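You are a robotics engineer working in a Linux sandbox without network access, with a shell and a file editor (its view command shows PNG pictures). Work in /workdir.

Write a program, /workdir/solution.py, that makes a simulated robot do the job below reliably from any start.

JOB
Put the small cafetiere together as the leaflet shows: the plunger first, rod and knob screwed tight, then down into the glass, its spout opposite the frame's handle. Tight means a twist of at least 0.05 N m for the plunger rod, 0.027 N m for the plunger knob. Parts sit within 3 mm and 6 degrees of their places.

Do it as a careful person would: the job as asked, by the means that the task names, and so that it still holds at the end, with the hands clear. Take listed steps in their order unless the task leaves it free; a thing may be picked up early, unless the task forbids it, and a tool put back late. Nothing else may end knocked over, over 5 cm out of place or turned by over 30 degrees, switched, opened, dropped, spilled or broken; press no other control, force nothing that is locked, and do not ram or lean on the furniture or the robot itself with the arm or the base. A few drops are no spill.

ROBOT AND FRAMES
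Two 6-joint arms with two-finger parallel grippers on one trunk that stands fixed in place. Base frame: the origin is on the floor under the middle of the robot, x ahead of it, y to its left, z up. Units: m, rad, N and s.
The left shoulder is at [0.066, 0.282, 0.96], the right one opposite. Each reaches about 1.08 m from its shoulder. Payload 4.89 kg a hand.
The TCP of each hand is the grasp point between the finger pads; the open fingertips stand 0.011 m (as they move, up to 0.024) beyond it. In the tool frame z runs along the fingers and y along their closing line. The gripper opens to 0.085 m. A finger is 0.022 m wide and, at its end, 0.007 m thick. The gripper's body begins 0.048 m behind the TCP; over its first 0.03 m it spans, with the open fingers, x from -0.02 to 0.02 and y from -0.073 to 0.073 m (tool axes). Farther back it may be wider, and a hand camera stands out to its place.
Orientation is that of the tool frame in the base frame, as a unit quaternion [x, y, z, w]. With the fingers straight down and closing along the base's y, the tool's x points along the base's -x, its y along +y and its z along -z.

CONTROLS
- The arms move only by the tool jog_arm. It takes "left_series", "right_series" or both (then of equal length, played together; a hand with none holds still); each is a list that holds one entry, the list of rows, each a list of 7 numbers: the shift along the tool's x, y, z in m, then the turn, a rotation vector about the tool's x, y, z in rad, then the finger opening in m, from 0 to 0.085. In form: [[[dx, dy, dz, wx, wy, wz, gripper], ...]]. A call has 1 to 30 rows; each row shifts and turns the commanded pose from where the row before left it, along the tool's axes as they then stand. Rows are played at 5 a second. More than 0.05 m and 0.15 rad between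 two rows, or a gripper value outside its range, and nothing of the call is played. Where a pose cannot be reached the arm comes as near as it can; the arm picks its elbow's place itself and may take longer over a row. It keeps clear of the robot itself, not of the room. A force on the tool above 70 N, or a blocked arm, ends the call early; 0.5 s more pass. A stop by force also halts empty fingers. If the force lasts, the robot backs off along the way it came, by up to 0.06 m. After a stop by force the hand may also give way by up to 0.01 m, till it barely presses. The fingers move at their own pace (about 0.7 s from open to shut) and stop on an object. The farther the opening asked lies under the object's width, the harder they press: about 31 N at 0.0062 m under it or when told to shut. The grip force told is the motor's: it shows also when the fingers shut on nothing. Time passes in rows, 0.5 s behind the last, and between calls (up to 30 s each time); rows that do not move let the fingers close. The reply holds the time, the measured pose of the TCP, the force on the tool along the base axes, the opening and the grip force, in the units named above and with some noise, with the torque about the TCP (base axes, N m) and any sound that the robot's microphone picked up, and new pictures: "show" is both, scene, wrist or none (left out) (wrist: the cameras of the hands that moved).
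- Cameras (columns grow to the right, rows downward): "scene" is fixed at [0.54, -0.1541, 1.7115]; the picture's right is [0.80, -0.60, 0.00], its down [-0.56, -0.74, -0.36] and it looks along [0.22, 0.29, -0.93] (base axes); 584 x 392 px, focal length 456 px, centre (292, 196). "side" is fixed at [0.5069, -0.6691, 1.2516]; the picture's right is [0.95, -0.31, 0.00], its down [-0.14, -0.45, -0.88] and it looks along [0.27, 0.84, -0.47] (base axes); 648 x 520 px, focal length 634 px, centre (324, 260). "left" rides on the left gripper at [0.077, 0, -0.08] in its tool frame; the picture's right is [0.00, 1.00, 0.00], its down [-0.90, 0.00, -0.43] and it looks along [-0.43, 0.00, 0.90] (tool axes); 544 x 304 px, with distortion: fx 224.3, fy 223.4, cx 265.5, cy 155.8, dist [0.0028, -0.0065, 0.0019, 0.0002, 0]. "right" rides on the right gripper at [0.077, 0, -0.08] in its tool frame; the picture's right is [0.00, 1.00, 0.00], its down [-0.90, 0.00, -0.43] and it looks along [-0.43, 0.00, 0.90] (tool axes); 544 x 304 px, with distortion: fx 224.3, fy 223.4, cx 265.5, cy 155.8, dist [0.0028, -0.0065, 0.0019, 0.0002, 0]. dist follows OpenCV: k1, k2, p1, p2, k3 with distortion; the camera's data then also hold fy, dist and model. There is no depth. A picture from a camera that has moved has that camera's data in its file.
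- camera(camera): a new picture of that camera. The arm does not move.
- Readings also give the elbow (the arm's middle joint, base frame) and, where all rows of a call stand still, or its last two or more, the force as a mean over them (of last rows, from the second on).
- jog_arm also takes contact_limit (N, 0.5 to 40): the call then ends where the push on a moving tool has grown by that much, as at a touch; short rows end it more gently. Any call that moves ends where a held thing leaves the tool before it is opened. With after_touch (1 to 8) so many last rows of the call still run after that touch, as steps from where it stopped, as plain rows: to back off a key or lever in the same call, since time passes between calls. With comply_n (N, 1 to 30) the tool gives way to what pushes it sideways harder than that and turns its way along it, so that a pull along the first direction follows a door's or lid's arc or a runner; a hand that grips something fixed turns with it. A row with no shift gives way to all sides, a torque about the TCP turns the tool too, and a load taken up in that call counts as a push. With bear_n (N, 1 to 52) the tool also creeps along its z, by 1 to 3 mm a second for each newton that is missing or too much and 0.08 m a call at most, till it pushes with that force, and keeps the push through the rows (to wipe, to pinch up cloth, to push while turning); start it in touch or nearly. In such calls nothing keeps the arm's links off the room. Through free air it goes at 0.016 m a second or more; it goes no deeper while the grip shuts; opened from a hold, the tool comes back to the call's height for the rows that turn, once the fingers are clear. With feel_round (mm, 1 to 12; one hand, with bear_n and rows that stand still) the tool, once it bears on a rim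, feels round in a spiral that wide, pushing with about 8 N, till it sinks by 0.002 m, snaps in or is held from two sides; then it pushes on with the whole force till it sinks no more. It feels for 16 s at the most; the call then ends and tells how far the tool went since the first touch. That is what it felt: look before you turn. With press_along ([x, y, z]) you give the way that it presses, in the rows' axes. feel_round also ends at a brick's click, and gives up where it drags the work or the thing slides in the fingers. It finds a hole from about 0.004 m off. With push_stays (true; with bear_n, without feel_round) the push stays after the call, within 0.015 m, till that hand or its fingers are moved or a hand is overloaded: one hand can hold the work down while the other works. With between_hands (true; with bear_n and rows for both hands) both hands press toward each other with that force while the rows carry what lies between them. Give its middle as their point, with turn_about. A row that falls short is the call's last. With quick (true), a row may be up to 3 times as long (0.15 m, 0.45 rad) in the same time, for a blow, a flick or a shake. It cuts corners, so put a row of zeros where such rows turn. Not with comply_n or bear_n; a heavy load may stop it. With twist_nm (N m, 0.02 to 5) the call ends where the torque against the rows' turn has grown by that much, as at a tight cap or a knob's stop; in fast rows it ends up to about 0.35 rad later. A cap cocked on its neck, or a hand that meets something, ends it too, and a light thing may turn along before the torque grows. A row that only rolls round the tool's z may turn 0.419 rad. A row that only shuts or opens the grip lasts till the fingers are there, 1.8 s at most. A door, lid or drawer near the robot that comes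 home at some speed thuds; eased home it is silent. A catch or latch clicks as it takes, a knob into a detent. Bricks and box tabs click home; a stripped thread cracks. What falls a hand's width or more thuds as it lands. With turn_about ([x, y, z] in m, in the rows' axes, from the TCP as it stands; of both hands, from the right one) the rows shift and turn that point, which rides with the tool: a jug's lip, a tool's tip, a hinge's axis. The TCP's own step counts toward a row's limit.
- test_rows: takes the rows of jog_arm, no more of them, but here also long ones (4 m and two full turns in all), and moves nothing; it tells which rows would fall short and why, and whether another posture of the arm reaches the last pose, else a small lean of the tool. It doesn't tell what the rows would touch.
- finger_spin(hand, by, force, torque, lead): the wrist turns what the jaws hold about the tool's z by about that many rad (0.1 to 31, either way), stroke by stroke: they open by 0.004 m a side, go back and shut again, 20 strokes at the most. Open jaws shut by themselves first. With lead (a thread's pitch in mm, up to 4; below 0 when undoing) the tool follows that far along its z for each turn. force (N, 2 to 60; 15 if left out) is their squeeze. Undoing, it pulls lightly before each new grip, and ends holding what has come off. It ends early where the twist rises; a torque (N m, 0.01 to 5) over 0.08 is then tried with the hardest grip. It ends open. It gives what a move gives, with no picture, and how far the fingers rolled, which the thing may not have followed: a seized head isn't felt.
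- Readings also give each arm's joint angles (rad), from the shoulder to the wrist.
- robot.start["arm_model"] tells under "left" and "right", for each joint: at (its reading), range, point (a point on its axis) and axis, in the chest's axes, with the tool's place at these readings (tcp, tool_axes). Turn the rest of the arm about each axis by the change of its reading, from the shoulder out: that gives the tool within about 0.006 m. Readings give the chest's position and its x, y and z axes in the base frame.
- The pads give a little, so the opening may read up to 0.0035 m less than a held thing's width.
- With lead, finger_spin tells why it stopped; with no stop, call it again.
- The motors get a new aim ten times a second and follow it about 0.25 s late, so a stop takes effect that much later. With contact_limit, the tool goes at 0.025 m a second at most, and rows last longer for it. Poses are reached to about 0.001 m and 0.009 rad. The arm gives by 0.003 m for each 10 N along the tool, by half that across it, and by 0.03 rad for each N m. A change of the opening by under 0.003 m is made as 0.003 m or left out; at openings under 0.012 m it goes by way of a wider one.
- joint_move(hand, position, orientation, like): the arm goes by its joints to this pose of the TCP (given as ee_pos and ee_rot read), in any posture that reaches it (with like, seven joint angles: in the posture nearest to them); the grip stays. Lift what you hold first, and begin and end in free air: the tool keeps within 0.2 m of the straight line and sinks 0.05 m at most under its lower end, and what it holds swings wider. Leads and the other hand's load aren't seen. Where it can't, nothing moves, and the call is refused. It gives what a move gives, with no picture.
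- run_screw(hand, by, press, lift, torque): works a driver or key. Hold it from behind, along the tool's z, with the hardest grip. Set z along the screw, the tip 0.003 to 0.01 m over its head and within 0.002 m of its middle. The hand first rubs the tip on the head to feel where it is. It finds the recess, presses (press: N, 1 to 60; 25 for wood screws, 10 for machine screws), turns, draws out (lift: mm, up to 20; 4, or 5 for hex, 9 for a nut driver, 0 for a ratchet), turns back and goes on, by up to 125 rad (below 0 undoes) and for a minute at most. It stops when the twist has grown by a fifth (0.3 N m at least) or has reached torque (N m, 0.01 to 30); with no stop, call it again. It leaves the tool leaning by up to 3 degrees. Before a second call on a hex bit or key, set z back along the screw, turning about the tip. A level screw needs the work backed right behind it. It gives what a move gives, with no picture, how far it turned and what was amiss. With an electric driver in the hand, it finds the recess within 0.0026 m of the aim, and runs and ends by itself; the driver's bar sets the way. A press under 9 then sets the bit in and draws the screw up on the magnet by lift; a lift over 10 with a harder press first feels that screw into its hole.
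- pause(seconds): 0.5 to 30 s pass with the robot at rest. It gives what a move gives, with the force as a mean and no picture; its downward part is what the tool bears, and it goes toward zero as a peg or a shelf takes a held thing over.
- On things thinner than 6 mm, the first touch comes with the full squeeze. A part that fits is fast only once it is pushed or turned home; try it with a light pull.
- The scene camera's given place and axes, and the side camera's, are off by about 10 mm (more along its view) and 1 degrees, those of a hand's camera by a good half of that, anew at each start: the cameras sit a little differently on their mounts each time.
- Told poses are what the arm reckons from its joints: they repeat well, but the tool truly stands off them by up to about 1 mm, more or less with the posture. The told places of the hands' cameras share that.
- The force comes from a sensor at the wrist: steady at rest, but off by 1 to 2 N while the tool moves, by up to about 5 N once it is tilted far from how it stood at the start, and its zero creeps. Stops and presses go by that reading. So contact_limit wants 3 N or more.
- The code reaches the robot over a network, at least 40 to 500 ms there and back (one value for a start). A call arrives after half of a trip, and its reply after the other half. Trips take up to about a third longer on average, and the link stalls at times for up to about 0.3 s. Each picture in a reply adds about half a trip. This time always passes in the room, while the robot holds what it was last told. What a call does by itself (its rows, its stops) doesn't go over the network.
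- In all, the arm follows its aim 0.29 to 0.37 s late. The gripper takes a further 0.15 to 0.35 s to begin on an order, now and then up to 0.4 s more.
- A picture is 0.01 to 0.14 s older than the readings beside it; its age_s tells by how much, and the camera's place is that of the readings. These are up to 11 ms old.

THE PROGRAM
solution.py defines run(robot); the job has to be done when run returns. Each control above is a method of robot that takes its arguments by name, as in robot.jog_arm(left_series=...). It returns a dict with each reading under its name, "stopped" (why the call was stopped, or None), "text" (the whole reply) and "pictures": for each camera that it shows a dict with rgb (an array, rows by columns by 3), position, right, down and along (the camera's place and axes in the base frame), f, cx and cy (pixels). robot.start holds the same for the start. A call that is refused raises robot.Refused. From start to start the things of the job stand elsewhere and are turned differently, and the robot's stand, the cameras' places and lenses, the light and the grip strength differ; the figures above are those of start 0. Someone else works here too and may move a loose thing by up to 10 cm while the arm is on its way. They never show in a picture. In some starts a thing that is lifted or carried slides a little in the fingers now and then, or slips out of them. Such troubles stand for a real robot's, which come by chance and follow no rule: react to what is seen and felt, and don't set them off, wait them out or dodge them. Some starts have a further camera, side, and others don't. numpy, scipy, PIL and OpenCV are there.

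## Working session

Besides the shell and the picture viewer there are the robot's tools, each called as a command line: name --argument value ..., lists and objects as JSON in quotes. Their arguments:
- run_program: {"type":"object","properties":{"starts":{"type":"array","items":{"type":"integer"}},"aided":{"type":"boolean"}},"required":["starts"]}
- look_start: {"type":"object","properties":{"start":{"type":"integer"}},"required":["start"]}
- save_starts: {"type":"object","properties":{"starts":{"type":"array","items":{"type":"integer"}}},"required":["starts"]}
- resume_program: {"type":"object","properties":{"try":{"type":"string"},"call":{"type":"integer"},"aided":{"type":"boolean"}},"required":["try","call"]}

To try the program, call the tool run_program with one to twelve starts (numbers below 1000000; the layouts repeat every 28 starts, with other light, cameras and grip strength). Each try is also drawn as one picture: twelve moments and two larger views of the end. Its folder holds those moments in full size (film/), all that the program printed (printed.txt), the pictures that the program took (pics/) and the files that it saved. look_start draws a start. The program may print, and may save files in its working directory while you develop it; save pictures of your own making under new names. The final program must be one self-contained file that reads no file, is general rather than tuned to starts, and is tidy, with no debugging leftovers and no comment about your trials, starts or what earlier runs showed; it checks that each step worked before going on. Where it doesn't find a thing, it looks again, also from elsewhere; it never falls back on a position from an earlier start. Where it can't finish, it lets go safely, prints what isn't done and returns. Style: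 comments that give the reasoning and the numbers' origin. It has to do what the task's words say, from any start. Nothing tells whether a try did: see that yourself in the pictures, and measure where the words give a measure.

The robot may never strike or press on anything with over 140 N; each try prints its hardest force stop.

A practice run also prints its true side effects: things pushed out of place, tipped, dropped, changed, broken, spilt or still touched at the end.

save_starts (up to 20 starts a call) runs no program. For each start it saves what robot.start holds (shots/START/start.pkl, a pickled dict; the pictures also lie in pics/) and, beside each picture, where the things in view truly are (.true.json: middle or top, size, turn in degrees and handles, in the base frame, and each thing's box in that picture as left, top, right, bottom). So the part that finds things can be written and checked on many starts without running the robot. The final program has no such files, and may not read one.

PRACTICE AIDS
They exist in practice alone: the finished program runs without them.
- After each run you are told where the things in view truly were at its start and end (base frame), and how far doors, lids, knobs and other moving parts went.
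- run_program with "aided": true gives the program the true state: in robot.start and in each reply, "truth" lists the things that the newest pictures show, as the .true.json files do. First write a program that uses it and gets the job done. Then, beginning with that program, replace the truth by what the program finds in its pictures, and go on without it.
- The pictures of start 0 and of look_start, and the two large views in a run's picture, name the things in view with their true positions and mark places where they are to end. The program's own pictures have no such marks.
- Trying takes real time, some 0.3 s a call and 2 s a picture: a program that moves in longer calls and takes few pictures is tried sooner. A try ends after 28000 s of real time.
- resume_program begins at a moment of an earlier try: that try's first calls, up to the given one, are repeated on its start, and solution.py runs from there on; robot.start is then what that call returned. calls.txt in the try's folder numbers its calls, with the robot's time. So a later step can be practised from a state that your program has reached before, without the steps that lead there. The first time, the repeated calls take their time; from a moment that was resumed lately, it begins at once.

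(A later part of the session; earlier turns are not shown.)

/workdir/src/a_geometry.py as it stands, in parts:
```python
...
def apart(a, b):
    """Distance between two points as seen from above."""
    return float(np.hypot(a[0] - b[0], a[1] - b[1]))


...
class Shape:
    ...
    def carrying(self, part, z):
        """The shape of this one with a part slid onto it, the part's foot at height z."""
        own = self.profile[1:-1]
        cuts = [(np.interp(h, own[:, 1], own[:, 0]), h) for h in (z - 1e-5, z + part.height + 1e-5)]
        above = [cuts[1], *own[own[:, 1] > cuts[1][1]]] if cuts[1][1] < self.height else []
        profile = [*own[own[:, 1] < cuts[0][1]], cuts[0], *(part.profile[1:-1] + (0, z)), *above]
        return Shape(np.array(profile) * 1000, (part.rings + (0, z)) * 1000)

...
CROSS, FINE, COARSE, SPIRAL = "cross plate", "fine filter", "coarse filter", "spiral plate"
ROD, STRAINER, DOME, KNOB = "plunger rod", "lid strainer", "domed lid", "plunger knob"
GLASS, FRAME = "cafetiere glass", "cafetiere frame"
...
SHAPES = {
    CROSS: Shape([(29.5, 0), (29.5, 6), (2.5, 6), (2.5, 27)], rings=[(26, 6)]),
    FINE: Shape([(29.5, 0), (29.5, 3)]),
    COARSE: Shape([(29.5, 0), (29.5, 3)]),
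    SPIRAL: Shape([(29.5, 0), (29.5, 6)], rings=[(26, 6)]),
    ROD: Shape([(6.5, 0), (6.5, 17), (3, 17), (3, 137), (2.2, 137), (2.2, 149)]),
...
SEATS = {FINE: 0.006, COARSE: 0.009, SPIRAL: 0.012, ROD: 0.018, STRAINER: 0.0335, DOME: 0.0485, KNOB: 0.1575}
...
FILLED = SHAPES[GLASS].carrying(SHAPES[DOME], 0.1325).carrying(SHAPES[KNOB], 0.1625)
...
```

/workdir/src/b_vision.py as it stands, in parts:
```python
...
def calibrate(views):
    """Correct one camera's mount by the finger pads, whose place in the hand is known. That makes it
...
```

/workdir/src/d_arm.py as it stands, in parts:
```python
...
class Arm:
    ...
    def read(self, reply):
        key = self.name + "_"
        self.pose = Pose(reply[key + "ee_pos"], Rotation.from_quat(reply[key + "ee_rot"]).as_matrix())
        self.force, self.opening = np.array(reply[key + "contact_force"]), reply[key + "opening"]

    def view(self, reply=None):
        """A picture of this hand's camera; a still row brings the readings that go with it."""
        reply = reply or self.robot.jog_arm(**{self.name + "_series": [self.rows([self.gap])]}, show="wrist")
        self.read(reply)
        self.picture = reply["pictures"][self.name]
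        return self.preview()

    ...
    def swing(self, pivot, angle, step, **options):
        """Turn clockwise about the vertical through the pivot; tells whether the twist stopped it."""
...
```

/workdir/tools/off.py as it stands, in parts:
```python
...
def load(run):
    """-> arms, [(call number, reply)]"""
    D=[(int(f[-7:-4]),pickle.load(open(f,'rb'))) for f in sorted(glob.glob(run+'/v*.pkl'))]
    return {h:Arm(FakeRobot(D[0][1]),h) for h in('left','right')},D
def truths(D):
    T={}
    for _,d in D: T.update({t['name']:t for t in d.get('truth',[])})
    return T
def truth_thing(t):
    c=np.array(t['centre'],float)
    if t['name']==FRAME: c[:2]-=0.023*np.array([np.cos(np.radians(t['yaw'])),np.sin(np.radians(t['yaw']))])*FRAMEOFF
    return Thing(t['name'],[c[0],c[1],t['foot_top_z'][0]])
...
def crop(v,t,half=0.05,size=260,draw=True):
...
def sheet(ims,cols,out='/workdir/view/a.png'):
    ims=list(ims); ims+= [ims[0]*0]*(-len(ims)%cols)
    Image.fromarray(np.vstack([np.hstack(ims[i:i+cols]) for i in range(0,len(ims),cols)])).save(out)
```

```bash
cd /workdir; for s in 24 20 0; do echo == $s; grep -v "jog_arm\|neighbour" runs/017_start$s/log.txt | awk '/STEP set the rod on/{p=1} p' | cut -c1-130; done
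```

```text
== 24
[83 t183 w474] STEP set the rod on
[83 t183 w474] take plunger rod right pitch 0.35 [ 0. 60.]
[85 t189 w488] look plunger rod moved [ 2.  -0.2  0. ] sup 0.52 share 1.0 err [ 1.5 -0.5 -0. ]
[87 t192 w496] look plunger rod moved [-0.6  0.4  0. ] sup 0.51 share 1.0 err [ 0.9 -0.1 -0. ]
[92 t200 w518] held err [ 1.2 -0.6  0.1]
[95 t208 w545] look cross plate moved [-0. -0. -0.] sup 0.56 share 1.0 err [-0.3 -0.4  0. ]
[97 t212 w557] look cross plate moved [0.1 0.  0. ] sup 0.47 share 0.86 err [-0.2 -0.4  0. ]
[101 t218 w576] peck [0 0] sunk -0.2 True err [0.2 0.9 0.2]
[105 t225 w603] peck [1.1 0. ] sunk 4.0 True err [-0.4  0.9 -0. ]
[112 t238 w662] look cross plate moved [ 3.4 -0.3  0. ] sup 0.43 share 1.0 err [3.2 0.3 0. ]
[112 t238 w662] STEP screw the rod down
[115 t248 w679] look cross plate moved [-4.1 -1.3  0. ] sup 0.47 share 1.0 err [-0.9 -1.   0. ]
[117 t251 w685] look cross plate moved [-0.  -0.1  0. ] sup 0.49 share 1.0 err [-0.9 -1.1  0. ]
[122 t262 w728] stroke 3.4 True z 0.8888 [0.788, 0.148, 0.837]
[124 t273 w789] stroke 11.2 False z 0.8876 [0.789, 0.149, 0.836]
[126 t281 w820] stroke 12.4 True z 0.8873 [0.789, 0.149, 0.836]
[128 t286 w844] stroke 14.8 True z 0.8872 [0.789, 0.149, 0.836]
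[130 t295 w900] stroke 22.6 False z 0.8865 [0.789, 0.149, 0.835]
[132 t306 w950] stroke 27.8 True z 0.8855 [0.789, 0.149, 0.834]
[136 t314 w971] look cross plate moved [0.7 0.9 0. ] sup 0.47 share 1.0 err [-0.2 -0.2  0. ]
[136 t314 w971] STEP tighten the rod
[138 t318 w979] look cross plate moved [0.1 0.5 0. ] sup 0.59 share 0.93 err [-0.1  0.3  0. ]
[140 t322 w985] look cross plate moved [-0.2 -0.2  0. ] sup 0.59 share 1.0 err [-0.3  0.1  0. ]
[153 t348 w1170] TROUBLE the plunger rod turns without getting tight
[160 t369 w1253] survey [] cross plate[0.789 0.149 0.74 ] 0.43 cafetiere frame[0.752 0.03  0.74 ] 0.40 plunger knob[0.761 0.231 0.
[160 t369 w1253] STEP tighten the rod
[163 t383 w1291] look cross plate moved [ 0.5 -0.3  0. ] sup 0.59 share 0.94 err [0.1 0.1 0. ]
[165 t386 w1302] look cross plate moved [0.3 0.2 0. ] sup 0.6 share 1.0 err [0.4 0.2 0. ]
[178 t413 w1529] TROUBLE the plunger rod turns without getting tight
[185 t434 w1606] survey [] cross plate[0.789 0.15  0.74 ] 0.44 cafetiere frame[0.752 0.03  0.74 ] 0.40 plunger knob[0.761 0.231 0.
[185 t434 w1606] STEP tighten the rod
[188 t446 w1632] look cross plate moved [0.7 0.2 0. ] sup 0.58 share 0.94 err [ 0.4 -0.2  0. ]
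[190 t450 w1640] look cross plate moved [-0.2 -0.1  0. ] sup 0.55 share 1.0 err [ 0.2 -0.4  0. ]
[202 t474 w1835] TROUBLE the plunger rod turns without getting tight
[209 t496 w1921] survey [] cross plate[0.789 0.149 0.74 ] 0.43 cafetiere frame[0.752 0.03  0.74 ] 0.42 plunger knob[0.761 0.232 0.
[209 t496 w1921] STEP tighten the rod
[212 t508 w1956] look cross plate moved [ 0.4 -0.4  0. ] sup 0.61 share 0.94 err [-0.4 -0.2  0. ]
[214 t512 w1963] look cross plate moved [0.1 0.6 0. ] sup 0.58 share 1.0 err [-0.3  0.4  0. ]
[228 t539 w2174] TROUBLE the plunger rod turns without getting tight
== 20
[66 t138 w373] STEP set the rod on
[66 t138 w373] take plunger rod right pitch -0.0 [15. 45.]
[68 t143 w383] look plunger rod moved [ 1.2  0.5 -0. ] sup 0.59 share 1.0 err [ 1.3  0.5 -0. ]
[70 t146 w389] look plunger rod moved [0.2 0.2 0. ] sup 0.56 share 1.0 err [ 1.5  0.7 -0. ]
[75 t154 w406] held err [1.4 1.2 0.2]
[78 t161 w423] look cross plate moved [ 1.3  0.1 -0. ] sup 0.6 share 1.0 err [-0.2 -0.1 -0. ]
[80 t165 w433] look cross plate moved [-0.4 -0.  -0. ] sup 0.61 share 1.0 err [-0.6 -0.2 -0. ]
[83 t170 w452] peck [0 0] sunk 3.9 True err [1.4 0.6 0.1]
[89 t182 w516] look cross plate moved [-0.3 -0.6  0. ] sup 0.42 share 1.0 err [ 1.1 -0.7 -0. ]
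[89 t182 w516] STEP screw the rod down
[91 t187 w530] look cross plate moved [-0.8  0.2  0. ] sup 0.41 share 1.0 err [ 0.3 -0.6 -0. ]
[93 t191 w537] look cross plate moved [ 0.2  2.1 -0. ] sup 0.4 share 1.0 err [ 0.5  1.6 -0. ]
[97 t200 w592] stroke 3.9 False z 0.8892 [0.759, 0.052, 0.837]
[99 t211 w647] stroke 9.7 False z 0.8879 [0.758, 0.052, 0.836]
[101 t220 w683] stroke 11.0 True z 0.8875 [0.758, 0.051, 0.836]
[103 t229 w731] stroke 18.8 False z 0.8866 [0.758, 0.051, 0.835]
[105 t241 w792] stroke 24.6 False z 0.8857 [0.759, 0.052, 0.834]
[107 t252 w848] stroke 30.4 False z 0.8846 [0.759, 0.052, 0.833]
[109 t263 w906] stroke 36.2 False z 0.8836 [0.759, 0.052, 0.833]
[111 t270 w934] stroke 36.5 True z 0.8829 [0.759, 0.052, 0.833]
[115 t278 w954] look cross plate moved [-0.1 -0.2 -0. ] sup 0.45 share 1.0 err [-0.6  0.3 -0. ]
[115 t278 w954] STEP tighten the rod
[117 t283 w962] look cross plate moved [ 0.3 -1.1 -0. ] sup 0.57 share 0.98 err [-0.3 -0.8 -0. ]
[119 t286 w968] look cross plate moved [ 0.1  0.3 -0. ] sup 0.6 share 0.96 err [-0.2 -0.5 -0. ]
[129 t306 w1096] TROUBLE the plunger rod turns without getting tight
[132 t315 w1154] TROUBLE the right hand did not get where it was sent (None)
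[138 t332 w1212] survey [] cross plate[0.758 0.051 0.74 ] 0.47 cafetiere frame[0.911 0.088 0.74 ] 0.30 plunger knob[0.772 0.222 0.
[138 t332 w1212] STEP tighten the rod
[141 t346 w1250] look cross plate moved [ 0.1 -0.7 -0. ] sup 0.63 share 1.0 err [-0.7 -1.  -0. ]
[143 t349 w1260] look cross plate moved [ 0.2 -0.2 -0. ] sup 0.64 share 0.97 err [-0.5 -1.2 -0. ]
[158 t377 w1510] TROUBLE the plunger rod turns without getting tight
[165 t398 w1588] survey [] cross plate[0.76 0.05 0.74] 0.49 cafetiere frame[0.911 0.088 0.74 ] 0.29 plunger knob[0.772 0.222 0.74 
[165 t398 w1588] STEP tighten the rod
[168 t411 w1621] look cross plate moved [-0.2 -1.  -0. ] sup 0.6 share 1.0 err [-0.9 -1.  -0. ]
[170 t414 w1629] look cross plate moved [ 0.2  0.1 -0. ] sup 0.62 share 0.97 err [-0.6 -0.9 -0. ]
[188 t446 w1815] tight plunger rod 12
[191 t453 w1843] look cross plate moved [-3. -1. -0.] sup 0.45 share 1.0 err [-4.6 -0.9 -0. ]
[191 t453 w1843] STEP put the lid strainer on
[191 t453 w1843] take lid strainer left pitch 0.55 [345. 345.]
[194 t461 w1868] look lid strainer moved [-5.8  2.9  0. ] sup 0.35 share 1.0 err [-6.6  2.2 -0. ]
[196 t464 w1880] look lid strainer moved [ 2.6 -0.1 -0. ] sup 0.24 share 1.0 err [-4.   2.1 -0. ]
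[200 t470 w1899] held err [-5.   1.6  0.4]
[203 t476 w1927] look cross plate moved [8.1 2.2 0. ] sup 0.39 share 1.0 err [ 3.5  1.2 -0. ]
[205 t480 w1940] look cross plate moved [-0.7 -0.1  0. ] sup 0.39 share 1.0 err [ 2.8  1.2 -0. ]
[209 t488 w1991] peck [0 0] sunk 20.5 False err [ 3.2 -0.7 24.5]
[213 t498 w2053] look cross plate moved [-3.7  0.  -0. ] sup 0.34 share 1.0 err [-0.9  1.2 -0. ]
[213 t498 w2053] STEP put the domed lid on
[213 t498 w2053] take domed lid right pitch 0.55 [15. 15.]
[216 t507 w2078] look domed lid moved [-0.1  0.8 -1.1] sup 0.51 share 1.0 err [-3.2  2.2 16.3]
[218 t511 w2090] look domed lid moved [ 1.  -0.3 -0.5] sup 0.44 share 1.0 err [-2.2  1.8 15.8]
[223 t518 w2117] held err [-2.2  2.3 15. ]
[226 t525 w2151] look cross plate moved [-2.2 -1.2 -0. ] sup 0.25 share 0.79 err [-3.1  0.  -0. ]
[228 t528 w2166] look cross plate moved [ 2.8  0.6 -0. ] sup 0.32 share 0.96 err [-0.4  0.6 -0. ]
[232 t537 w2215] peck [0 0] sunk 20.0 False err [ 2.4  0.7 -1. ]
[236 t548 w2276] look cross plate moved [-3.8  4.2  0. ] sup 0.16 share 1.0 err [-2.1  4.9 -0. ]
[236 t548 w2276] TROUBLE the cross plate is not where it was
[243 t569 w2353] survey ['cross plate'] cafetiere frame[0.911 0.088 0.74 ] 0.30 plunger knob[0.771 0.222 0.74 ] 0.68 cafetiere gla
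[247 t586 w2415] survey ['cross plate'] cafetiere frame[0.911 0.089 0.74 ] 0.33 plunger knob[0.772 0.223 0.74 ] 0.73 cafetiere gla
[251 t602 w2472] survey ['cross plate'] cafetiere frame[0.909 0.089 0.74 ] 0.29 plunger knob[0.771 0.223 0.74 ] 0.74 cafetiere gla
[251 t602 w2472] TROUBLE cannot find the cross plate
[251 t602 w2472] Traceback (most recent call last):
  File "solution.py", line 1377, in work
    self.survey()
    ~~~~~~~~~~~^^
  File "solution.py", line 1069, in survey
    raise Trouble("cannot find the " + ", the ".join(missing))
<run_path>.Trouble: cannot find the cross plate

During handling of the above exception, another exception occurred:

Traceback (most recent call last):
  File "solution.py", line 1441, in run
    try: _run(spy)
         ~~~~^^^^^
  File "solution.py", line 1393, in run
    left = job.work()
  File "solution.py", line 1384, in work
    self.note('TROUBLE', trouble)  #DEV
    ~~~~~~~~~^^^^^^^^^^^^^^^^^^^^
  File "solution.py", line 1436, in _note
    if self.troubles > 4: raise KeyError('too many troubles')
                          ^^^^^^^^^^^^^^^^^^^^^^^^^^^^^^^^^^^
KeyError: 'too many troubles'

== 0
[84 t153 w402] STEP set the rod on
[84 t153 w402] take plunger rod right pitch 0.18 [15. 60.]
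[87 t161 w416] look plunger rod moved [0.4 0.4 0. ] sup 0.46 share 1.0 err [ 0.5 -0.1  0. ]
[89 t163 w421] look plunger rod moved [2.  0.5 0. ] sup 0.48 share 1.0 err [2.4 0.4 0. ]
[93 t168 w434] held err [ 2.4  0.6 -0.1]
[96 t175 w451] look cross plate moved [ 0.4 -0.3  0. ] sup 0.43 share 1.0 err [ 1.2  0.5 -0. ]
[98 t178 w459] look cross plate moved [ 0.1 -0.6 -0. ] sup 0.48 share 1.0 err [ 1.3 -0.1 -0. ]
[101 t182 w470] peck [0 0] sunk -1.0 True err [1.5 1.9 1. ]
[105 t186 w489] peck [1.1 0. ] sunk -0.9 True err [2.1 2.1 0.9]
[109 t192 w516] peck [0.6 1. ] sunk 3.6 True err [2.2 1.7 0.4]
[115 t202 w576] look cross plate moved [-1.4 -0.5  0. ] sup 0.47 share 1.0 err [ 0.9 -0.6 -0. ]
[115 t202 w576] STEP screw the rod down
[118 t210 w594] look cross plate moved [ 1.9  3.1 -0. ] sup 0.34 share 1.0 err [ 2.7  2.4 -0. ]
[120 t212 w599] look cross plate moved [-1.2 -1.4  0. ] sup 0.41 share 1.0 err [ 1.6  1.  -0. ]
[125 t221 w635] stroke 3.9 False z 0.889 [0.682, 0.192, 0.837]
[127 t228 w661] stroke 4.6 True z 0.8886 [0.681, 0.191, 0.836]
[129 t237 w714] stroke 12.4 False z 0.8879 [0.681, 0.19, 0.836]
[131 t245 w750] stroke 15.6 True z 0.8876 [0.682, 0.19, 0.835]
[133 t251 w777] stroke 18.1 True z 0.8877 [0.681, 0.19, 0.835]
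[135 t259 w824] stroke 25.9 False z 0.8867 [0.681, 0.19, 0.834]
[137 t269 w876] stroke 31.7 False z 0.8856 [0.681, 0.19, 0.834]
[139 t280 w931] stroke 37.5 False z 0.8841 [0.681, 0.19, 0.833]
[141 t287 w957] stroke 38.2 True z 0.884 [0.681, 0.19, 0.833]
[145 t294 w973] look cross plate moved [ 1.6 -0.8  0. ] sup 0.48 share 1.0 err [ 1.2  0.3 -0. ]
[145 t294 w973] STEP tighten the rod
[148 t301 w987] look cross plate moved [-1.1 -0.6 -0. ] sup 0.42 share 1.0 err [ 0.1 -0.3 -0. ]
[150 t304 w993] look cross plate moved [ 0.1  0.2 -0. ] sup 0.38 share 1.0 err [ 0.2 -0.1 -0. ]
[166 t329 w1170] TROUBLE the plunger rod turns without getting tight
[173 t348 w1254] survey [] cross plate[0.681 0.189 0.74 ] 0.37 cafetiere frame[0.75  0.027 0.74 ] 0.39 plunger knob[0.722 0.378 0.
[173 t348 w1254] STEP tighten the rod
[176 t360 w1288] look cross plate moved [0.3 0.1 0. ] sup 0.5 share 1.0 err [ 0.3 -0.  -0. ]
[178 t362 w1296] look cross plate moved [ 0.1  0.1 -0. ] sup 0.51 share 1.0 err [ 0.4  0.1 -0. ]
[193 t385 w1512] tight plunger rod 9.5
[196 t390 w1535] look cross plate moved [ 0.2 -1.1  0. ] sup 0.56 share 1.0 err [ 0.6  0.  -0. ]
[196 t390 w1535] STEP put the lid strainer on
[196 t390 w1535] take lid strainer right pitch 0.55 [30. 30.]
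[199 t398 w1557] look lid strainer moved [-0.6 -2.2 -0. ] sup 0.44 share 1.0 err [-1.6 -1.3 -0. ]
[201 t400 w1566] look lid strainer moved [-0.2 -0.6 -0. ] sup 0.18 share 1.0 err [-1.8 -1.8 -0. ]
[201 t400 w1566] TROUBLE the lid strainer is not where it was
[208 t419 w1617] survey [] cross plate[0.681 0.189 0.74 ] 0.42 cafetiere frame[0.75  0.027 0.74 ] 0.38 plunger knob[0.722 0.378 0.
[208 t419 w1617] STEP put the lid strainer on
[208 t419 w1617] take lid strainer right pitch 0.55 [30. 30.]
[211 t430 w1639] look lid strainer moved [-0.5 -2.3 -0. ] sup 0.44 share 1.0 err [-1.5 -1.4 -0. ]
[213 t433 w1647] look lid strainer moved [-0.1  0.5 -0. ] sup 0.15 share 1.0 err [-1.6 -0.9 -0. ]
[213 t433 w1647] TROUBLE the lid strainer is not where it was
[220 t452 w1701] survey [] cross plate[0.68  0.188 0.74 ] 0.36 cafetiere frame[0.75  0.027 0.74 ] 0.39 plunger knob[0.722 0.377 0.
[220 t452 w1701] STEP put the lid strainer on
[220 t452 w1701] take lid strainer right pitch 0.55 [30. 30.]
[223 t463 w1727] look lid strainer moved [-0.9 -2.2 -0. ] sup 0.45 share 1.0 err [-1.9 -0.9 -0. ]
[225 t466 w1734] look lid strainer moved [ 0.7 -0.6 -0. ] sup 0.18 share 1.0 err [-1.2 -1.5 -0. ]
[225 t466 w1734] TROUBLE the lid strainer is not where it was
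[232 t486 w1790] survey [] cross plate[0.681 0.188 0.74 ] 0.31 cafetiere frame[0.75  0.027 0.74 ] 0.39 plunger knob[0.722 0.377 0.
[232 t486 w1790] STEP put the lid strainer on
[232 t486 w1790] take lid strainer right pitch 0.55 [30. 30.]
[235 t496 w1818] look lid strainer moved [-0.9 -2.4 -0. ] sup 0.45 share 1.0 err [-1.6 -1.3 -0. ]
[237 t499 w1828] look lid strainer moved [ 0.9  0.6 -0. ] sup 0.17 share 1.0 err [-0.7 -0.7 -0. ]
[237 t499 w1828] TROUBLE the lid strainer is not where it was
[237 t499 w1828] Traceback (most recent call last):
  File "solution.py", line 1380, in work
    steps[0][1]()
    ~~~~~~~~~~~^^
  File "solution.py", line 1220, in slide_on
    arm, heading = self.take(name, grip, Thing(name, level(stack.foot, seat + 0.005)), CROSS)
                   ~~~~~~~~~^^^^^^^^^^^^^^^^^^^^^^^^^^^^^^^^^^^^^^^^^^^^^^^^^^^^^^^^^^^^^^^^^
  File "solution.py", line 1138, in take
    self.grasp(arm, hold, heading, grip)
    ~~~~~~~~~~^^^^^^^^^^^^^^^^^^^^^^^^^^
  File "solution.py", line 1121, in grasp
    thing = self.visit(arm, name, lambda t: hold.pose(t.foot, heading, t.axis), grip.wide)
  File "solution.py", line 1116, in visit
    return self.look(arm, name, 0.003)
           ~~~~~~~~~^^^^^^^^^^^^^^^^^^
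  File "solution.py", line 1080, in look
    raise Trouble(f"the {name} is not where it was")
<run_path>.Trouble: the lid strainer is not where it was

During handling of the above exception, another exception occurred:

Traceback (most recent call last):
  File "solution.py", line 1441, in run
    try: _run(spy)
         ~~~~^^^^^
  File "solution.py", line 1393, in run
    left = job.work()
  File "solution.py", line 1384, in work
    self.note('TROUBLE', trouble)  #DEV
    ~~~~~~~~~^^^^^^^^^^^^^^^^^^^^
  File "solution.py", line 1436, in _note
    if self.troubles > 4: raise KeyError('too many troubles')
                          ^^^^^^^^^^^^^^^^^^^^^^^^^^^^^^^^^^^
KeyError: 'too many troubles'
```

```bash
cd /workdir; f(){ awk -v a=$2 -v b=$3 '{n=substr($1,2)+0} n>=a&&n<=b' runs/017_start$1/log.txt | grep jog_arm | sed -e 's/jog_arm//; s/w[0-9]*\]//; s/ \+/ /g' | cut -c1-215; }; f 24 101 134; echo; f 24 141 153; echo; f 20 120 132; echo;  f 6 123 136
```

```text
[101 t218 {'contact_limit': 3.5} r n6 p[0.788, 0.1481, 0.8958] F[1.0, -0.5, 0.1] Tz0.08 op0.0061 q7 -0.55 stopped in row 4 (right hand): the force on the tool changed by as much as was asked; the 
[102 t219 {} r n2 p[0.7882, 0.1482, 0.8987] F[1.4, -0.6, -1.0] Tz0.05 op0.0061 q7 -0.55 
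[103 t221 {} r n2 p[0.789, 0.1486, 0.8986] F[1.2, -0.5, -1.1] Tz0.05 op0.0061 q7 -0.55 
[104 t222 {} r n2 p[0.789, 0.1486, 0.8986] F[1.3, -0.6, -0.9] Tz0.07 op0.0061 q7 -0.55 
[105 t225 {'contact_limit': 3.5} r n7 p[0.7883, 0.1484, 0.8916] F[0.7, -0.7, 0.0] Tz0.05 op0.0061 q7 -0.55 stopped in row 7 (right hand): the force on the tool changed by as much as was asked; the 
[106 t226 {} r n3 p[0.7882, 0.1484, 0.8915] F[0.6, -0.4, 2.0] Tz0.05 op0.0061 q7 -0.55 
[107 t228 {} r n3 p[0.7882, 0.1483, 0.8914] F[0.6, -0.3, 3.7] Tz0.05 op0.0061 q7 -0.55 
[108 t230 {} r n3 p[0.7882, 0.1483, 0.8914] F[0.7, -0.5, 5.3] Tz0.07 op0.0061 q7 -0.55 
[109 t233 {'turn_about': [0.04244589198588714, 4.480021610146415e-17, 0.12144335440728903]} r n10 p[0.788, 0.1493, 0.8913] F[0.9, -1.1, 3.2] Tz0.03 op0.0061 q7 0.489 
[110 t235 {} r n3 p[0.7879, 0.1494, 0.8913] F[1.4, -0.9, -0.7] Tz0.03 op0.0301 q7 0.49 
[111 t237 {} r n6 p[0.7879, 0.1492, 0.9626] F[1.3, -0.5, -0.3] Tz0.0 op0.0301 q7 0.49 
[112 t238 {'show': 'wrist'} r n1 p[0.7879, 0.1492, 0.9626] F[1.4, -0.5, -0.3] Tz0.0 op0.0301 q7 0.49 
[113 t243 {} r n17 p[0.4286, -0.4587, 1.0802] F[0.4, 0.4, -0.3] Tz-0.01 op0.0301 q7 -0.476 
[114 t246 {} l n11 p[0.7921, 0.1487, 0.9451] F[-2.1, -0.9, 0.8] Tz-0.01 op0.0301 q7 0.995 
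[115 t248 {'show': 'wrist'} l n1 p[0.792, 0.1488, 0.9453] F[-2.1, -1.1, 0.7] Tz-0.02 op0.0301 q7 0.995 
[116 t250 {} l n4 p[0.7879, 0.1473, 0.9503] F[-1.6, -0.7, 0.0] Tz-0.03 op0.0301 q7 0.998 
[117 t251 {'show': 'wrist'} l n1 p[0.7879, 0.1473, 0.9502] F[-1.7, -0.7, 0.1] Tz-0.03 op0.0301 q7 0.998 
[118 t253 {} l n2 p[0.7879, 0.1473, 0.9502] F[-1.5, -0.5, -0.1] Tz-0.03 op0.0301 q7 0.998 
[119 t255 {} l n5 p[0.7878, 0.147, 0.8892] F[-1.8, -0.4, 0.2] Tz0.0 op0.0301 q7 0.998 
[120 t256 {} l n2 p[0.7879, 0.147, 0.8893] F[-1.8, -0.4, 0.2] Tz-0.01 op0.0301 q7 0.998 
[121 t258 {} l n1 p[0.788, 0.1482, 0.8892] F[-1.5, -0.8, 0.1] Tz-0.02 op0.0056 q7 0.997 
[122 t262 {'twist_nm': 0.035} l n11 p[0.7891, 0.1481, 0.8888] F[-0.9, -0.4, 1.2] Tz-0.02 op0.0056 q7 -2.396 stopped in row 11 (left hand): the torque grew by the amount asked; the commanded pose is 
[123 t267 {} l n16 p[0.7888, 0.1491, 0.8885] F[-0.6, -1.2, 0.2] Tz-0.01 op0.0061 q7 2.901 
[124 t273 {'twist_nm': 0.035} l n16 p[0.7892, 0.1487, 0.8876] F[-2.1, -0.8, 5.8] Tz-0.01 op0.0061 q7 -2.892 
[125 t279 {} l n18 p[0.7888, 0.1487, 0.8874] F[-1.3, 0.5, 0.3] Tz-0.01 op0.0061 q7 2.904 
[126 t281 {'twist_nm': 0.035} l n16 p[0.7891, 0.1487, 0.8873] F[-0.6, -0.5, 1.3] Tz0.02 op0.0061 q7 1.702 stopped in row 6 (left hand): the torque grew by the amount asked; the commanded pose is n 
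[127 t284 {} l n6 p[0.789, 0.1487, 0.8873] F[-0.8, -0.2, 0.2] Tz-0.02 op0.0061 q7 2.964 
[128 t286 {'twist_nm': 0.035} l n16 p[0.7892, 0.1485, 0.8872] F[-1.3, -0.9, 1.6] Tz0.03 op0.0061 q7 2.534 stopped in row 4 (left hand): the torque grew by the amount asked; the commanded pose is n 
[129 t289 {} l n4 p[0.7891, 0.1486, 0.8872] F[-1.2, -0.4, 0.0] Tz-0.01 op0.0061 q7 2.941 
[130 t295 {'twist_nm': 0.035} l n16 p[0.7893, 0.1486, 0.8865] F[-1.8, -0.1, 7.4] Tz-0.01 op0.0061 q7 -2.852 
[131 t301 {} l n18 p[0.7887, 0.1488, 0.8862] F[-0.7, -1.2, 0.8] Tz-0.02 op0.0061 q7 2.944 
[132 t306 {'twist_nm': 0.035} l n16 p[0.7889, 0.1483, 0.8855] F[-0.6, -0.4, 1.4] Tz-0.02 op0.0061 q7 -2.361 stopped in row 16 (left hand): the torque grew by the amount asked; the commanded pose is 
[133 t309 {} l n8 p[0.7886, 0.1492, 0.8857] F[-1.2, -0.4, 0.8] Tz-0.02 op0.0141 q7 0.023 
[134 t311 {} l n3 p[0.7886, 0.1492, 0.8858] F[-1.2, -0.5, 1.0] Tz-0.02 op0.0301 q7 0.023 

[141 t324 {} l n3 p[0.7799, 0.1537, 0.9525] F[-3.1, 0.6, -0.4] Tz0.06 op0.0269 q7 -0.325 
[142 t327 {} l n10 p[0.7804, 0.1541, 0.7884] F[-2.7, 0.4, -0.5] Tz0.06 op0.0269 q7 -0.325 
[143 t328 {} l n2 p[0.7805, 0.1542, 0.7895] F[-3.0, 0.5, -0.4] Tz0.06 op0.0269 q7 -0.325 
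[144 t330 {} l n1 p[0.7797, 0.1537, 0.7893] F[-3.4, -0.1, -0.2] Tz0.08 op0.0128 q7 -0.323 
[145 t332 {} l n3 p[0.7797, 0.1538, 0.7892] F[-3.8, 0.2, 5.0] Tz0.07 op0.0128 q7 -0.323 
[146 t333 {} l n3 p[0.7798, 0.1538, 0.7892] F[-4.1, 0.3, 6.8] Tz0.08 op0.0128 q7 -0.323 
[147 t335 {} l n3 p[0.78, 0.1538, 0.7891] F[-4.4, 0.3, 8.3] Tz0.08 op0.0128 q7 -0.323 
[148 t338 {'turn_about': [0.02024376222064196, -8.681566088532556e-17, 0.040735640708695245], 'twist_nm': 0.06} l n10 p[0.7835, 0.158, 0.7891] F[-2.1, -0.8, 6.8] Tz0.19 op0.0128 q7 -0.878 
[149 t340 {} l n3 p[0.7836, 0.158, 0.789] F[-2.7, -0.3, 10.7] Tz0.18 op0.0128 q7 -0.88 
[150 t341 {} l n3 p[0.7836, 0.158, 0.789] F[-2.4, -0.3, 10.5] Tz0.17 op0.0128 q7 -0.88 
[151 t343 {} l n3 p[0.7836, 0.158, 0.789] F[-2.5, -0.5, 10.3] Tz0.18 op0.0128 q7 -0.88 
[152 t344 {} l n3 p[0.7837, 0.158, 0.789] F[-2.9, -0.5, 12.5] Tz0.18 op0.0128 q7 -0.88 
[153 t348 {'turn_about': [0.018743762220641804, -3.193987967503299e-17, 0.03893564070869519], 'twist_nm': 0.06} l n10 p[0.7888, 0.1596, 0.7887] F[-1.0, -2.6, 11.8] Tz0.13 op0.0128 q7 -1.525 

[120 t288 {} r n3 p[0.7529, 0.0415, 0.9521] F[-0.6, -1.6, -0.5] Tz0.07 op0.0267 q7 -0.663 
[121 t291 {} r n10 p[0.7534, 0.0415, 0.789] F[-0.2, -1.1, 0.2] Tz0.1 op0.0267 q7 -0.663 
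[122 t292 {} r n2 p[0.7525, 0.042, 0.7889] F[-0.1, -1.2, -0.7] Tz0.1 op0.0267 q7 -0.661 
[123 t294 {} r n1 p[0.7524, 0.0421, 0.7889] F[-0.2, -1.1, -0.4] Tz0.11 op0.0128 q7 -0.661 
[124 t295 {} r n3 p[0.7525, 0.042, 0.7888] F[-0.9, -1.2, 4.7] Tz0.1 op0.0128 q7 -0.661 
[125 t297 {} r n3 p[0.7526, 0.0421, 0.7888] F[-1.2, -1.4, 6.5] Tz0.11 op0.0128 q7 -0.661 
[126 t298 {} r n3 p[0.7528, 0.0421, 0.7887] F[-1.6, -1.6, 8.1] Tz0.1 op0.0128 q7 -0.661 
[127 t302 {'turn_about': [0.02024376222064194, -3.68439970253798e-17, 0.040835640708695456], 'twist_nm': 0.06} r n10 p[0.7494, 0.0455, 0.7889] F[-2.0, -0.6, 7.1] Tz0.11 op0.0128 q7 -0.147 
[128 t303 {} r n3 p[0.7493, 0.0453, 0.7889] F[-0.3, 0.2, 10.9] Tz0.14 op0.0128 q7 -0.147 
[129 t306 {'turn_about': [0.019443762220641952, -3.876180114732996e-17, 0.039935640708695486], 'twist_nm': 0.06} r n10 p[0.748, 0.0501, 0.7885] F[1.1, 0.6, 8.9] Tz0.07 op0.0128 q7 0.34 
[130 t308 {} l n3 p[0.4298, 0.3298, 1.0791] F[-0.3, 0.1, 0.1] Tz0.01 op0.0525 q7 -0.12 
[131 t310 {} r n3 p[0.7478, 0.0496, 0.7882] F[0.0, -0.9, 0.9] Tz0.11 op0.0244 q7 0.344 
[132 t315 {} r n20 p[0.4468, -0.4704, 1.0801] F[-0.2, -0.1, 0.4] Tz0.03 op0.0244 q7 -0.513 

[123 t278 {} r n2 p[0.6702, 0.1511, 0.9524] F[3.6, 0.6, 1.2] Tz0.31 op0.0267 q7 -0.737 
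[124 t281 {} r n10 p[0.6708, 0.1516, 0.7895] F[3.7, 1.0, 2.2] Tz0.34 op0.0267 q7 -0.737 
[125 t282 {} r n2 p[0.6707, 0.1514, 0.7882] F[3.8, 1.1, 2.5] Tz0.33 op0.0267 q7 -0.737 
[126 t284 {} r n1 p[0.6707, 0.1514, 0.7882] F[3.7, 1.4, 2.8] Tz0.3 op0.0128 q7 -0.737 
[127 t285 {} r n3 p[0.6705, 0.151, 0.7882] F[2.9, 0.8, 6.0] Tz0.29 op0.0128 q7 -0.737 
[128 t287 {} r n3 p[0.6706, 0.151, 0.7881] F[2.7, 0.4, 9.4] Tz0.32 op0.0128 q7 -0.738 
[129 t288 {} r n3 p[0.6708, 0.1511, 0.7881] F[2.5, 0.4, 11.7] Tz0.33 op0.0128 q7 -0.738 
[130 t290 {'turn_about': [0.01974376222064189, 2.4374835958456845e-17, 0.04033564070869544], 'twist_nm': 0.06} r n10 p[0.6694, 0.1513, 0.7874] F[4.4, 0.4, 2.9] Tz0.31 op0.0128 q7 -0.562 stopped in row 4 (right hand)
[131 t291 {} r n3 p[0.6693, 0.1514, 0.7872] F[3.3, 0.1, 8.1] Tz0.34 op0.0128 q7 -0.564 
[132 t293 {} r n3 p[0.6694, 0.1514, 0.7872] F[3.0, 0.6, 9.8] Tz0.32 op0.0128 q7 -0.562 
[133 t294 {} r n3 p[0.6695, 0.1514, 0.7872] F[3.4, 0.7, 9.9] Tz0.33 op0.0128 q7 -0.562 
[134 t295 {} r n3 p[0.6696, 0.1515, 0.7871] F[2.6, 0.4, 11.8] Tz0.31 op0.0128 q7 -0.562 
[135 t297 {'turn_about': [0.019467463460779922, 0.00010686176161939231, 0.039591091901614625]} r n5 p[0.6673, 0.1535, 0.787] F[4.2, 0.5, 7.6] Tz0.25 op0.0128 q7 -0.257 
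[136 t299 {} r n3 p[0.6674, 0.1537, 0.7872] F[4.9, 0.8, 0.2] Tz0.3 op0.0275 q7 -0.258 
```

```bash
cd /workdir
cat > dev/u1.py <<'E'
exec(open('/workdir/tools/off.py').read())
def cal(run):
    arms,D=load(run)
    for h,a in arms.items():
        calibrate([a.view(d) for n,d in D if 1<=n<=4])
    return arms,dict(D)
def vw(arms,d):
    h=[k for k in d['pictures']][0]; return arms[h].view(d)
def tt(d,name,shape=None):
    t=[t for t in d['truth'] if t['name']==name][0]; T=truth_thing(t)
    if shape: T.shape=shape
    return T
if __name__=='__main__':
    ims=[]
    for s,ns in ((6,(141,143)),(20,(194,196)),(0,(199,201))):
        arms,D=cal(f'/workdir/runs/017_start{s}')
        for n in ns:
            v=vw(arms,D[n]); t=tt(D[n],STRAINER)
            ims+=[crop(v,t,0.04,330,False),crop(v,t,0.04,330,True)]
    sheet(ims,4)
    print(D[199]['text'][:1500]); print([t for t in D[199]['truth'] if t['name']==STRAINER])
E
OMP_NUM_THREADS=1 python dev/u1.py
```

```text
time: 397.5
left_ee_pos: [0.4302, 0.3295, 1.0794]
left_ee_rot: [0.0, 1.0, 0.001, 0.001]
left_contact_force: [0.6, -0.4, -0.1]
left_mean force: [0.79, -0.42, -0.1]
left_wrist_torque: [0.04, 0.08, -0.01]
left_opening: 0.0281
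left_grasp_force: 0.0
left_joint angles: [-0.119, -0.319, 0.0, 1.998, 1.682, 1.573, -0.119]
left_elbow: [-0.072, 0.397, 1.3632]
right_ee_pos: [0.9013, 0.0191, 0.9463]
right_ee_rot: [-0.247, 0.931, 0.066, 0.262]
right_contact_force: [-0.1, 0.3, 0.7]
right_mean force: [0.23, 0.18, 0.39]
right_wrist_torque: [-0.08, -0.02, -0.01]
right_opening: 0.0403
right_grasp_force: 0.1
right_joint angles: [0.312, 0.958, 0.0, 0.876, 2.374, 1.47, -0.18]
right_elbow: [0.3891, -0.3058, 1.204]
right joints allow a turn about the tool's z of: [3.142, -2.793]
chest position: [-0.0, 0.0, 0.96]
chest axes: [[1.0, 0.0, 0.0], [0.0, 1.0, 0.0], [0.0, 0.0, 1.0]]
[{'name': 'lid strainer', 'centre': [0.934, 0.037, 0.752], 'size': [0.069, 0.069, 0.025], 'yaw': -27.0, 'tilt': 0, 'foot_top_z': [0.74, 0.765]}]
```

View /workdir/view/a.png

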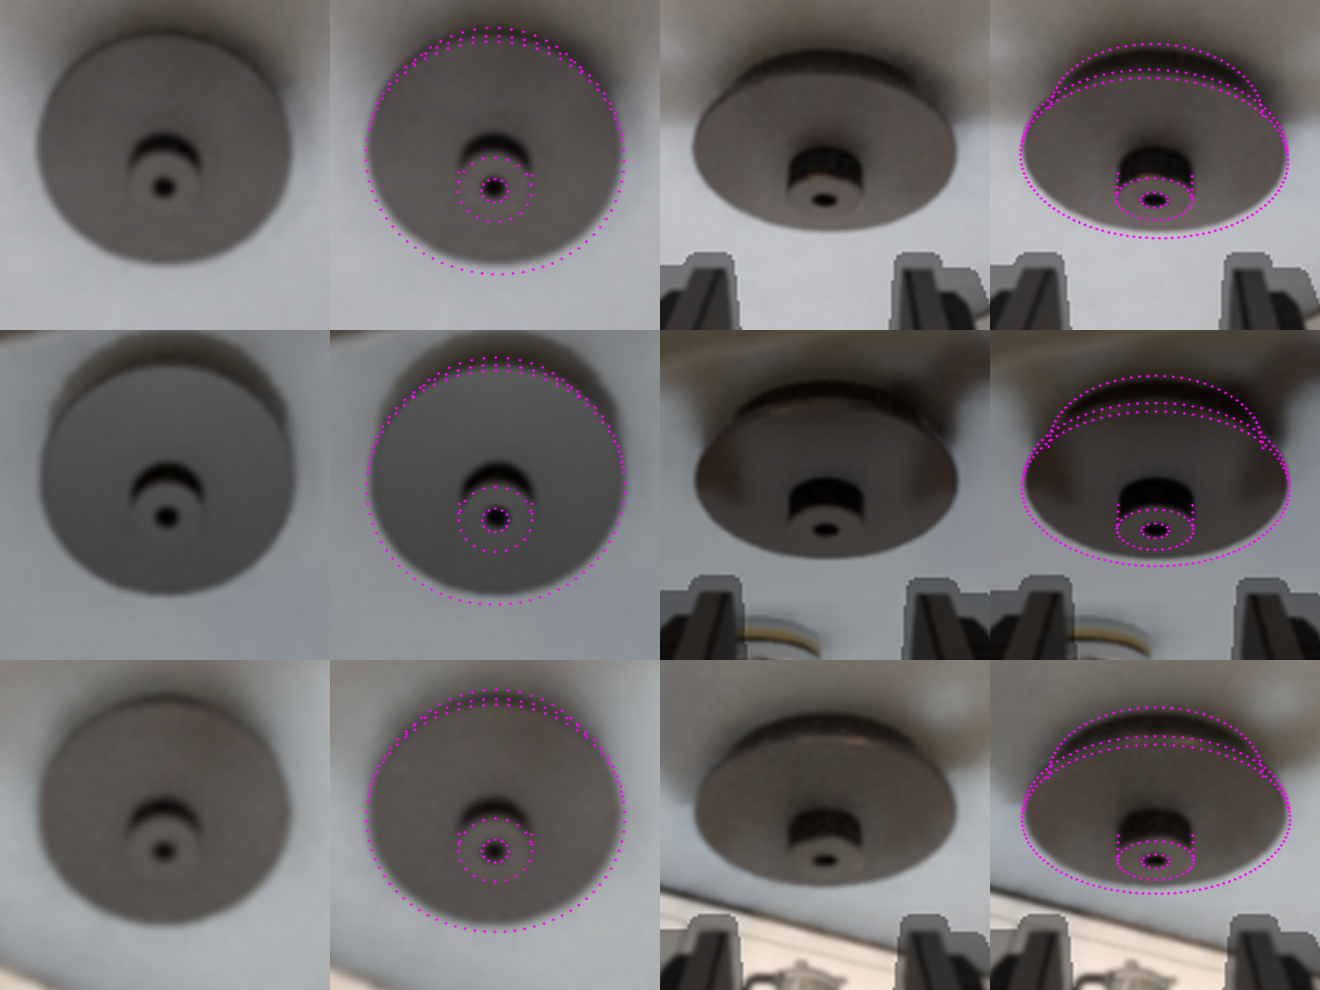

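```bash
cd /workdir; cat > dev/u2.py <<'E'
exec(open('/workdir/dev/u1.py').read().split("if __name__")[0])
import re
ORDER=[FINE,COARSE,SPIRAL,ROD,STRAINER,DOME,KNOB]
def looks(run):
    """(name, fitted list, view, reply) of each look of a run"""
    arms,D=cal(run); out=[]
    for l in open(run+'/log.txt'):
        m=re.match(r'\[(\d+) .*?\] look (.*) moved',l)
        if m and int(m[1]) in D:
            d=D[int(m[1])]; T={t['name']:t for t in truths([(n,x) for n,x in D.items() if n<=int(m[1])]).values()}
            c=np.array(T[CROSS]['centre'])
            fitted=[n for n in ORDER if apart(T[n]['centre'],c)<0.006 and T[n]['foot_top_z'][0]-T[CROSS]['foot_top_z'][0]<SEATS[n]+0.008]
            out.append(dict(n=int(m[1]),name=m[2],fitted=fitted,view=vw(arms,d),T=T,run=run))
    return out
def stack(fitted): return functools.reduce(lambda s,p:s.carrying(SHAPES[p],SEATS[p]),fitted,SHAPES[CROSS])
def thing(L):
    t=truth_thing(L['T'][L['name']])
    if L['name']==CROSS: t.shape=stack(L['fitted'])
    if L['name']==GLASS and apart(L['T'][CROSS]['centre'],t.foot)<0.01: t.shape=FILLED
    return t
if __name__=='__main__':
    Ls=looks('/workdir/runs/017_start6'); ims=[]
    for L in Ls:
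        if L['n'] in (169,191,179,187,249,122): 
            t=thing(L); t2=t
            for dr in (False,True): ims.append(crop(L['view'],t,0.04,330,dr))
    sheet(ims,4)
    for t in Ls[-1]['T'].values(): print(t)
E
OMP_NUM_THREADS=1 python dev/u2.py
```

```text
{'name': 'cafetiere frame', 'centre': [0.804, 0.482, 0.785], 'size': [0.122, 0.076, 0.09], 'yaw': 90.0, 'tilt': 0, 'foot_top_z': [0.74, 0.83]}
{'name': 'cafetiere glass', 'centre': [0.805, 0.459, 0.813], 'size': [0.068, 0.068, 0.13], 'yaw': 89.0, 'tilt': 0, 'foot_top_z': [0.748, 0.878]}
{'name': 'cross plate', 'centre': [0.805, 0.46, 0.765], 'size': [0.059, 0.059, 0.027], 'yaw': 156.0, 'tilt': 0, 'foot_top_z': [0.752, 0.779]}
{'name': 'fine filter', 'centre': [0.804, 0.46, 0.759], 'size': [0.059, 0.059, 0.003], 'yaw': -7.0, 'tilt': 0, 'foot_top_z': [0.758, 0.761]}
{'name': 'coarse filter', 'centre': [0.804, 0.46, 0.762], 'size': [0.059, 0.059, 0.003], 'yaw': -6.0, 'tilt': 0, 'foot_top_z': [0.761, 0.764]}
{'name': 'spiral plate', 'centre': [0.804, 0.46, 0.767], 'size': [0.059, 0.059, 0.006], 'yaw': -8.0, 'tilt': 0, 'foot_top_z': [0.764, 0.77]}
{'name': 'lid strainer', 'centre': [0.804, 0.46, 0.878], 'size': [0.069, 0.069, 0.025], 'yaw': -156.0, 'tilt': 0, 'foot_top_z': [0.866, 0.891]}
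{'name': 'domed lid', 'centre': [0.804, 0.46, 0.892], 'size': [0.071, 0.071, 0.023], 'yaw': 107.0, 'tilt': 0, 'foot_top_z': [0.881, 0.904]}
{'name': 'plunger rod', 'centre': [0.805, 0.46, 0.844], 'size': [0.013, 0.013, 0.149], 'yaw': 3.0, 'tilt': 0, 'foot_top_z': [0.77, 0.919]}
{'name': 'plunger knob', 'centre': [0.805, 0.46, 0.921], 'size': [0.025, 0.025, 0.023], 'yaw': 44.0, 'tilt': 0, 'foot_top_z': [0.91, 0.933]}
{'name': 'drying rack', 'centre': [0.78, -0.025, 0.758], 'size': [0.24, 0.15, 0.036], 'yaw': -90.0, 'tilt': 0, 'foot_top_z': [0.74, 0.776]}
{'name': 'ring burr', 'centre': [0.72, -0.34, 0.752], 'size': [0.044, 0.044, 0.024], 'yaw': 90.0, 'tilt': 0, 'foot_top_z': [0.74, 0.764]}
{'name': 'crank knob', 'centre': [0.82, -0.33, 0.757], 'size': [0.027, 0.027, 0.035], 'yaw': 90.0, 'tilt': 0, 'foot_top_z': [0.74, 0.775]}
{'name': 'grounds drawer', 'centre': [0.721, -0.44, 0.76], 'size': [0.07, 0.112, 0.04], 'yaw': -90.0, 'tilt': 0, 'foot_top_z': [0.74, 0.78]}
{'name': 'bean hopper', 'centre': [0.88, -0.43, 0.763], 'size': [0.078, 0.078, 0.046], 'yaw': 90.0, 'tilt': 0, 'foot_top_z': [0.74, 0.786]}
{'name': 'crank', 'centre': [0.665, -0.579, 0.752], 'size': [0.099, 0.019, 0.024], 'yaw': -90.0, 'tilt': 0, 'foot_top_z': [0.74, 0.764]}
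{'name': 'leaflet', 'centre': [1.126, 0.196, 0.873], 'size': [0.42, 0.193, 0.265], 'yaw': -76.0, 'tilt': 0, 'foot_top_z': [0.74, 1.005]}
```

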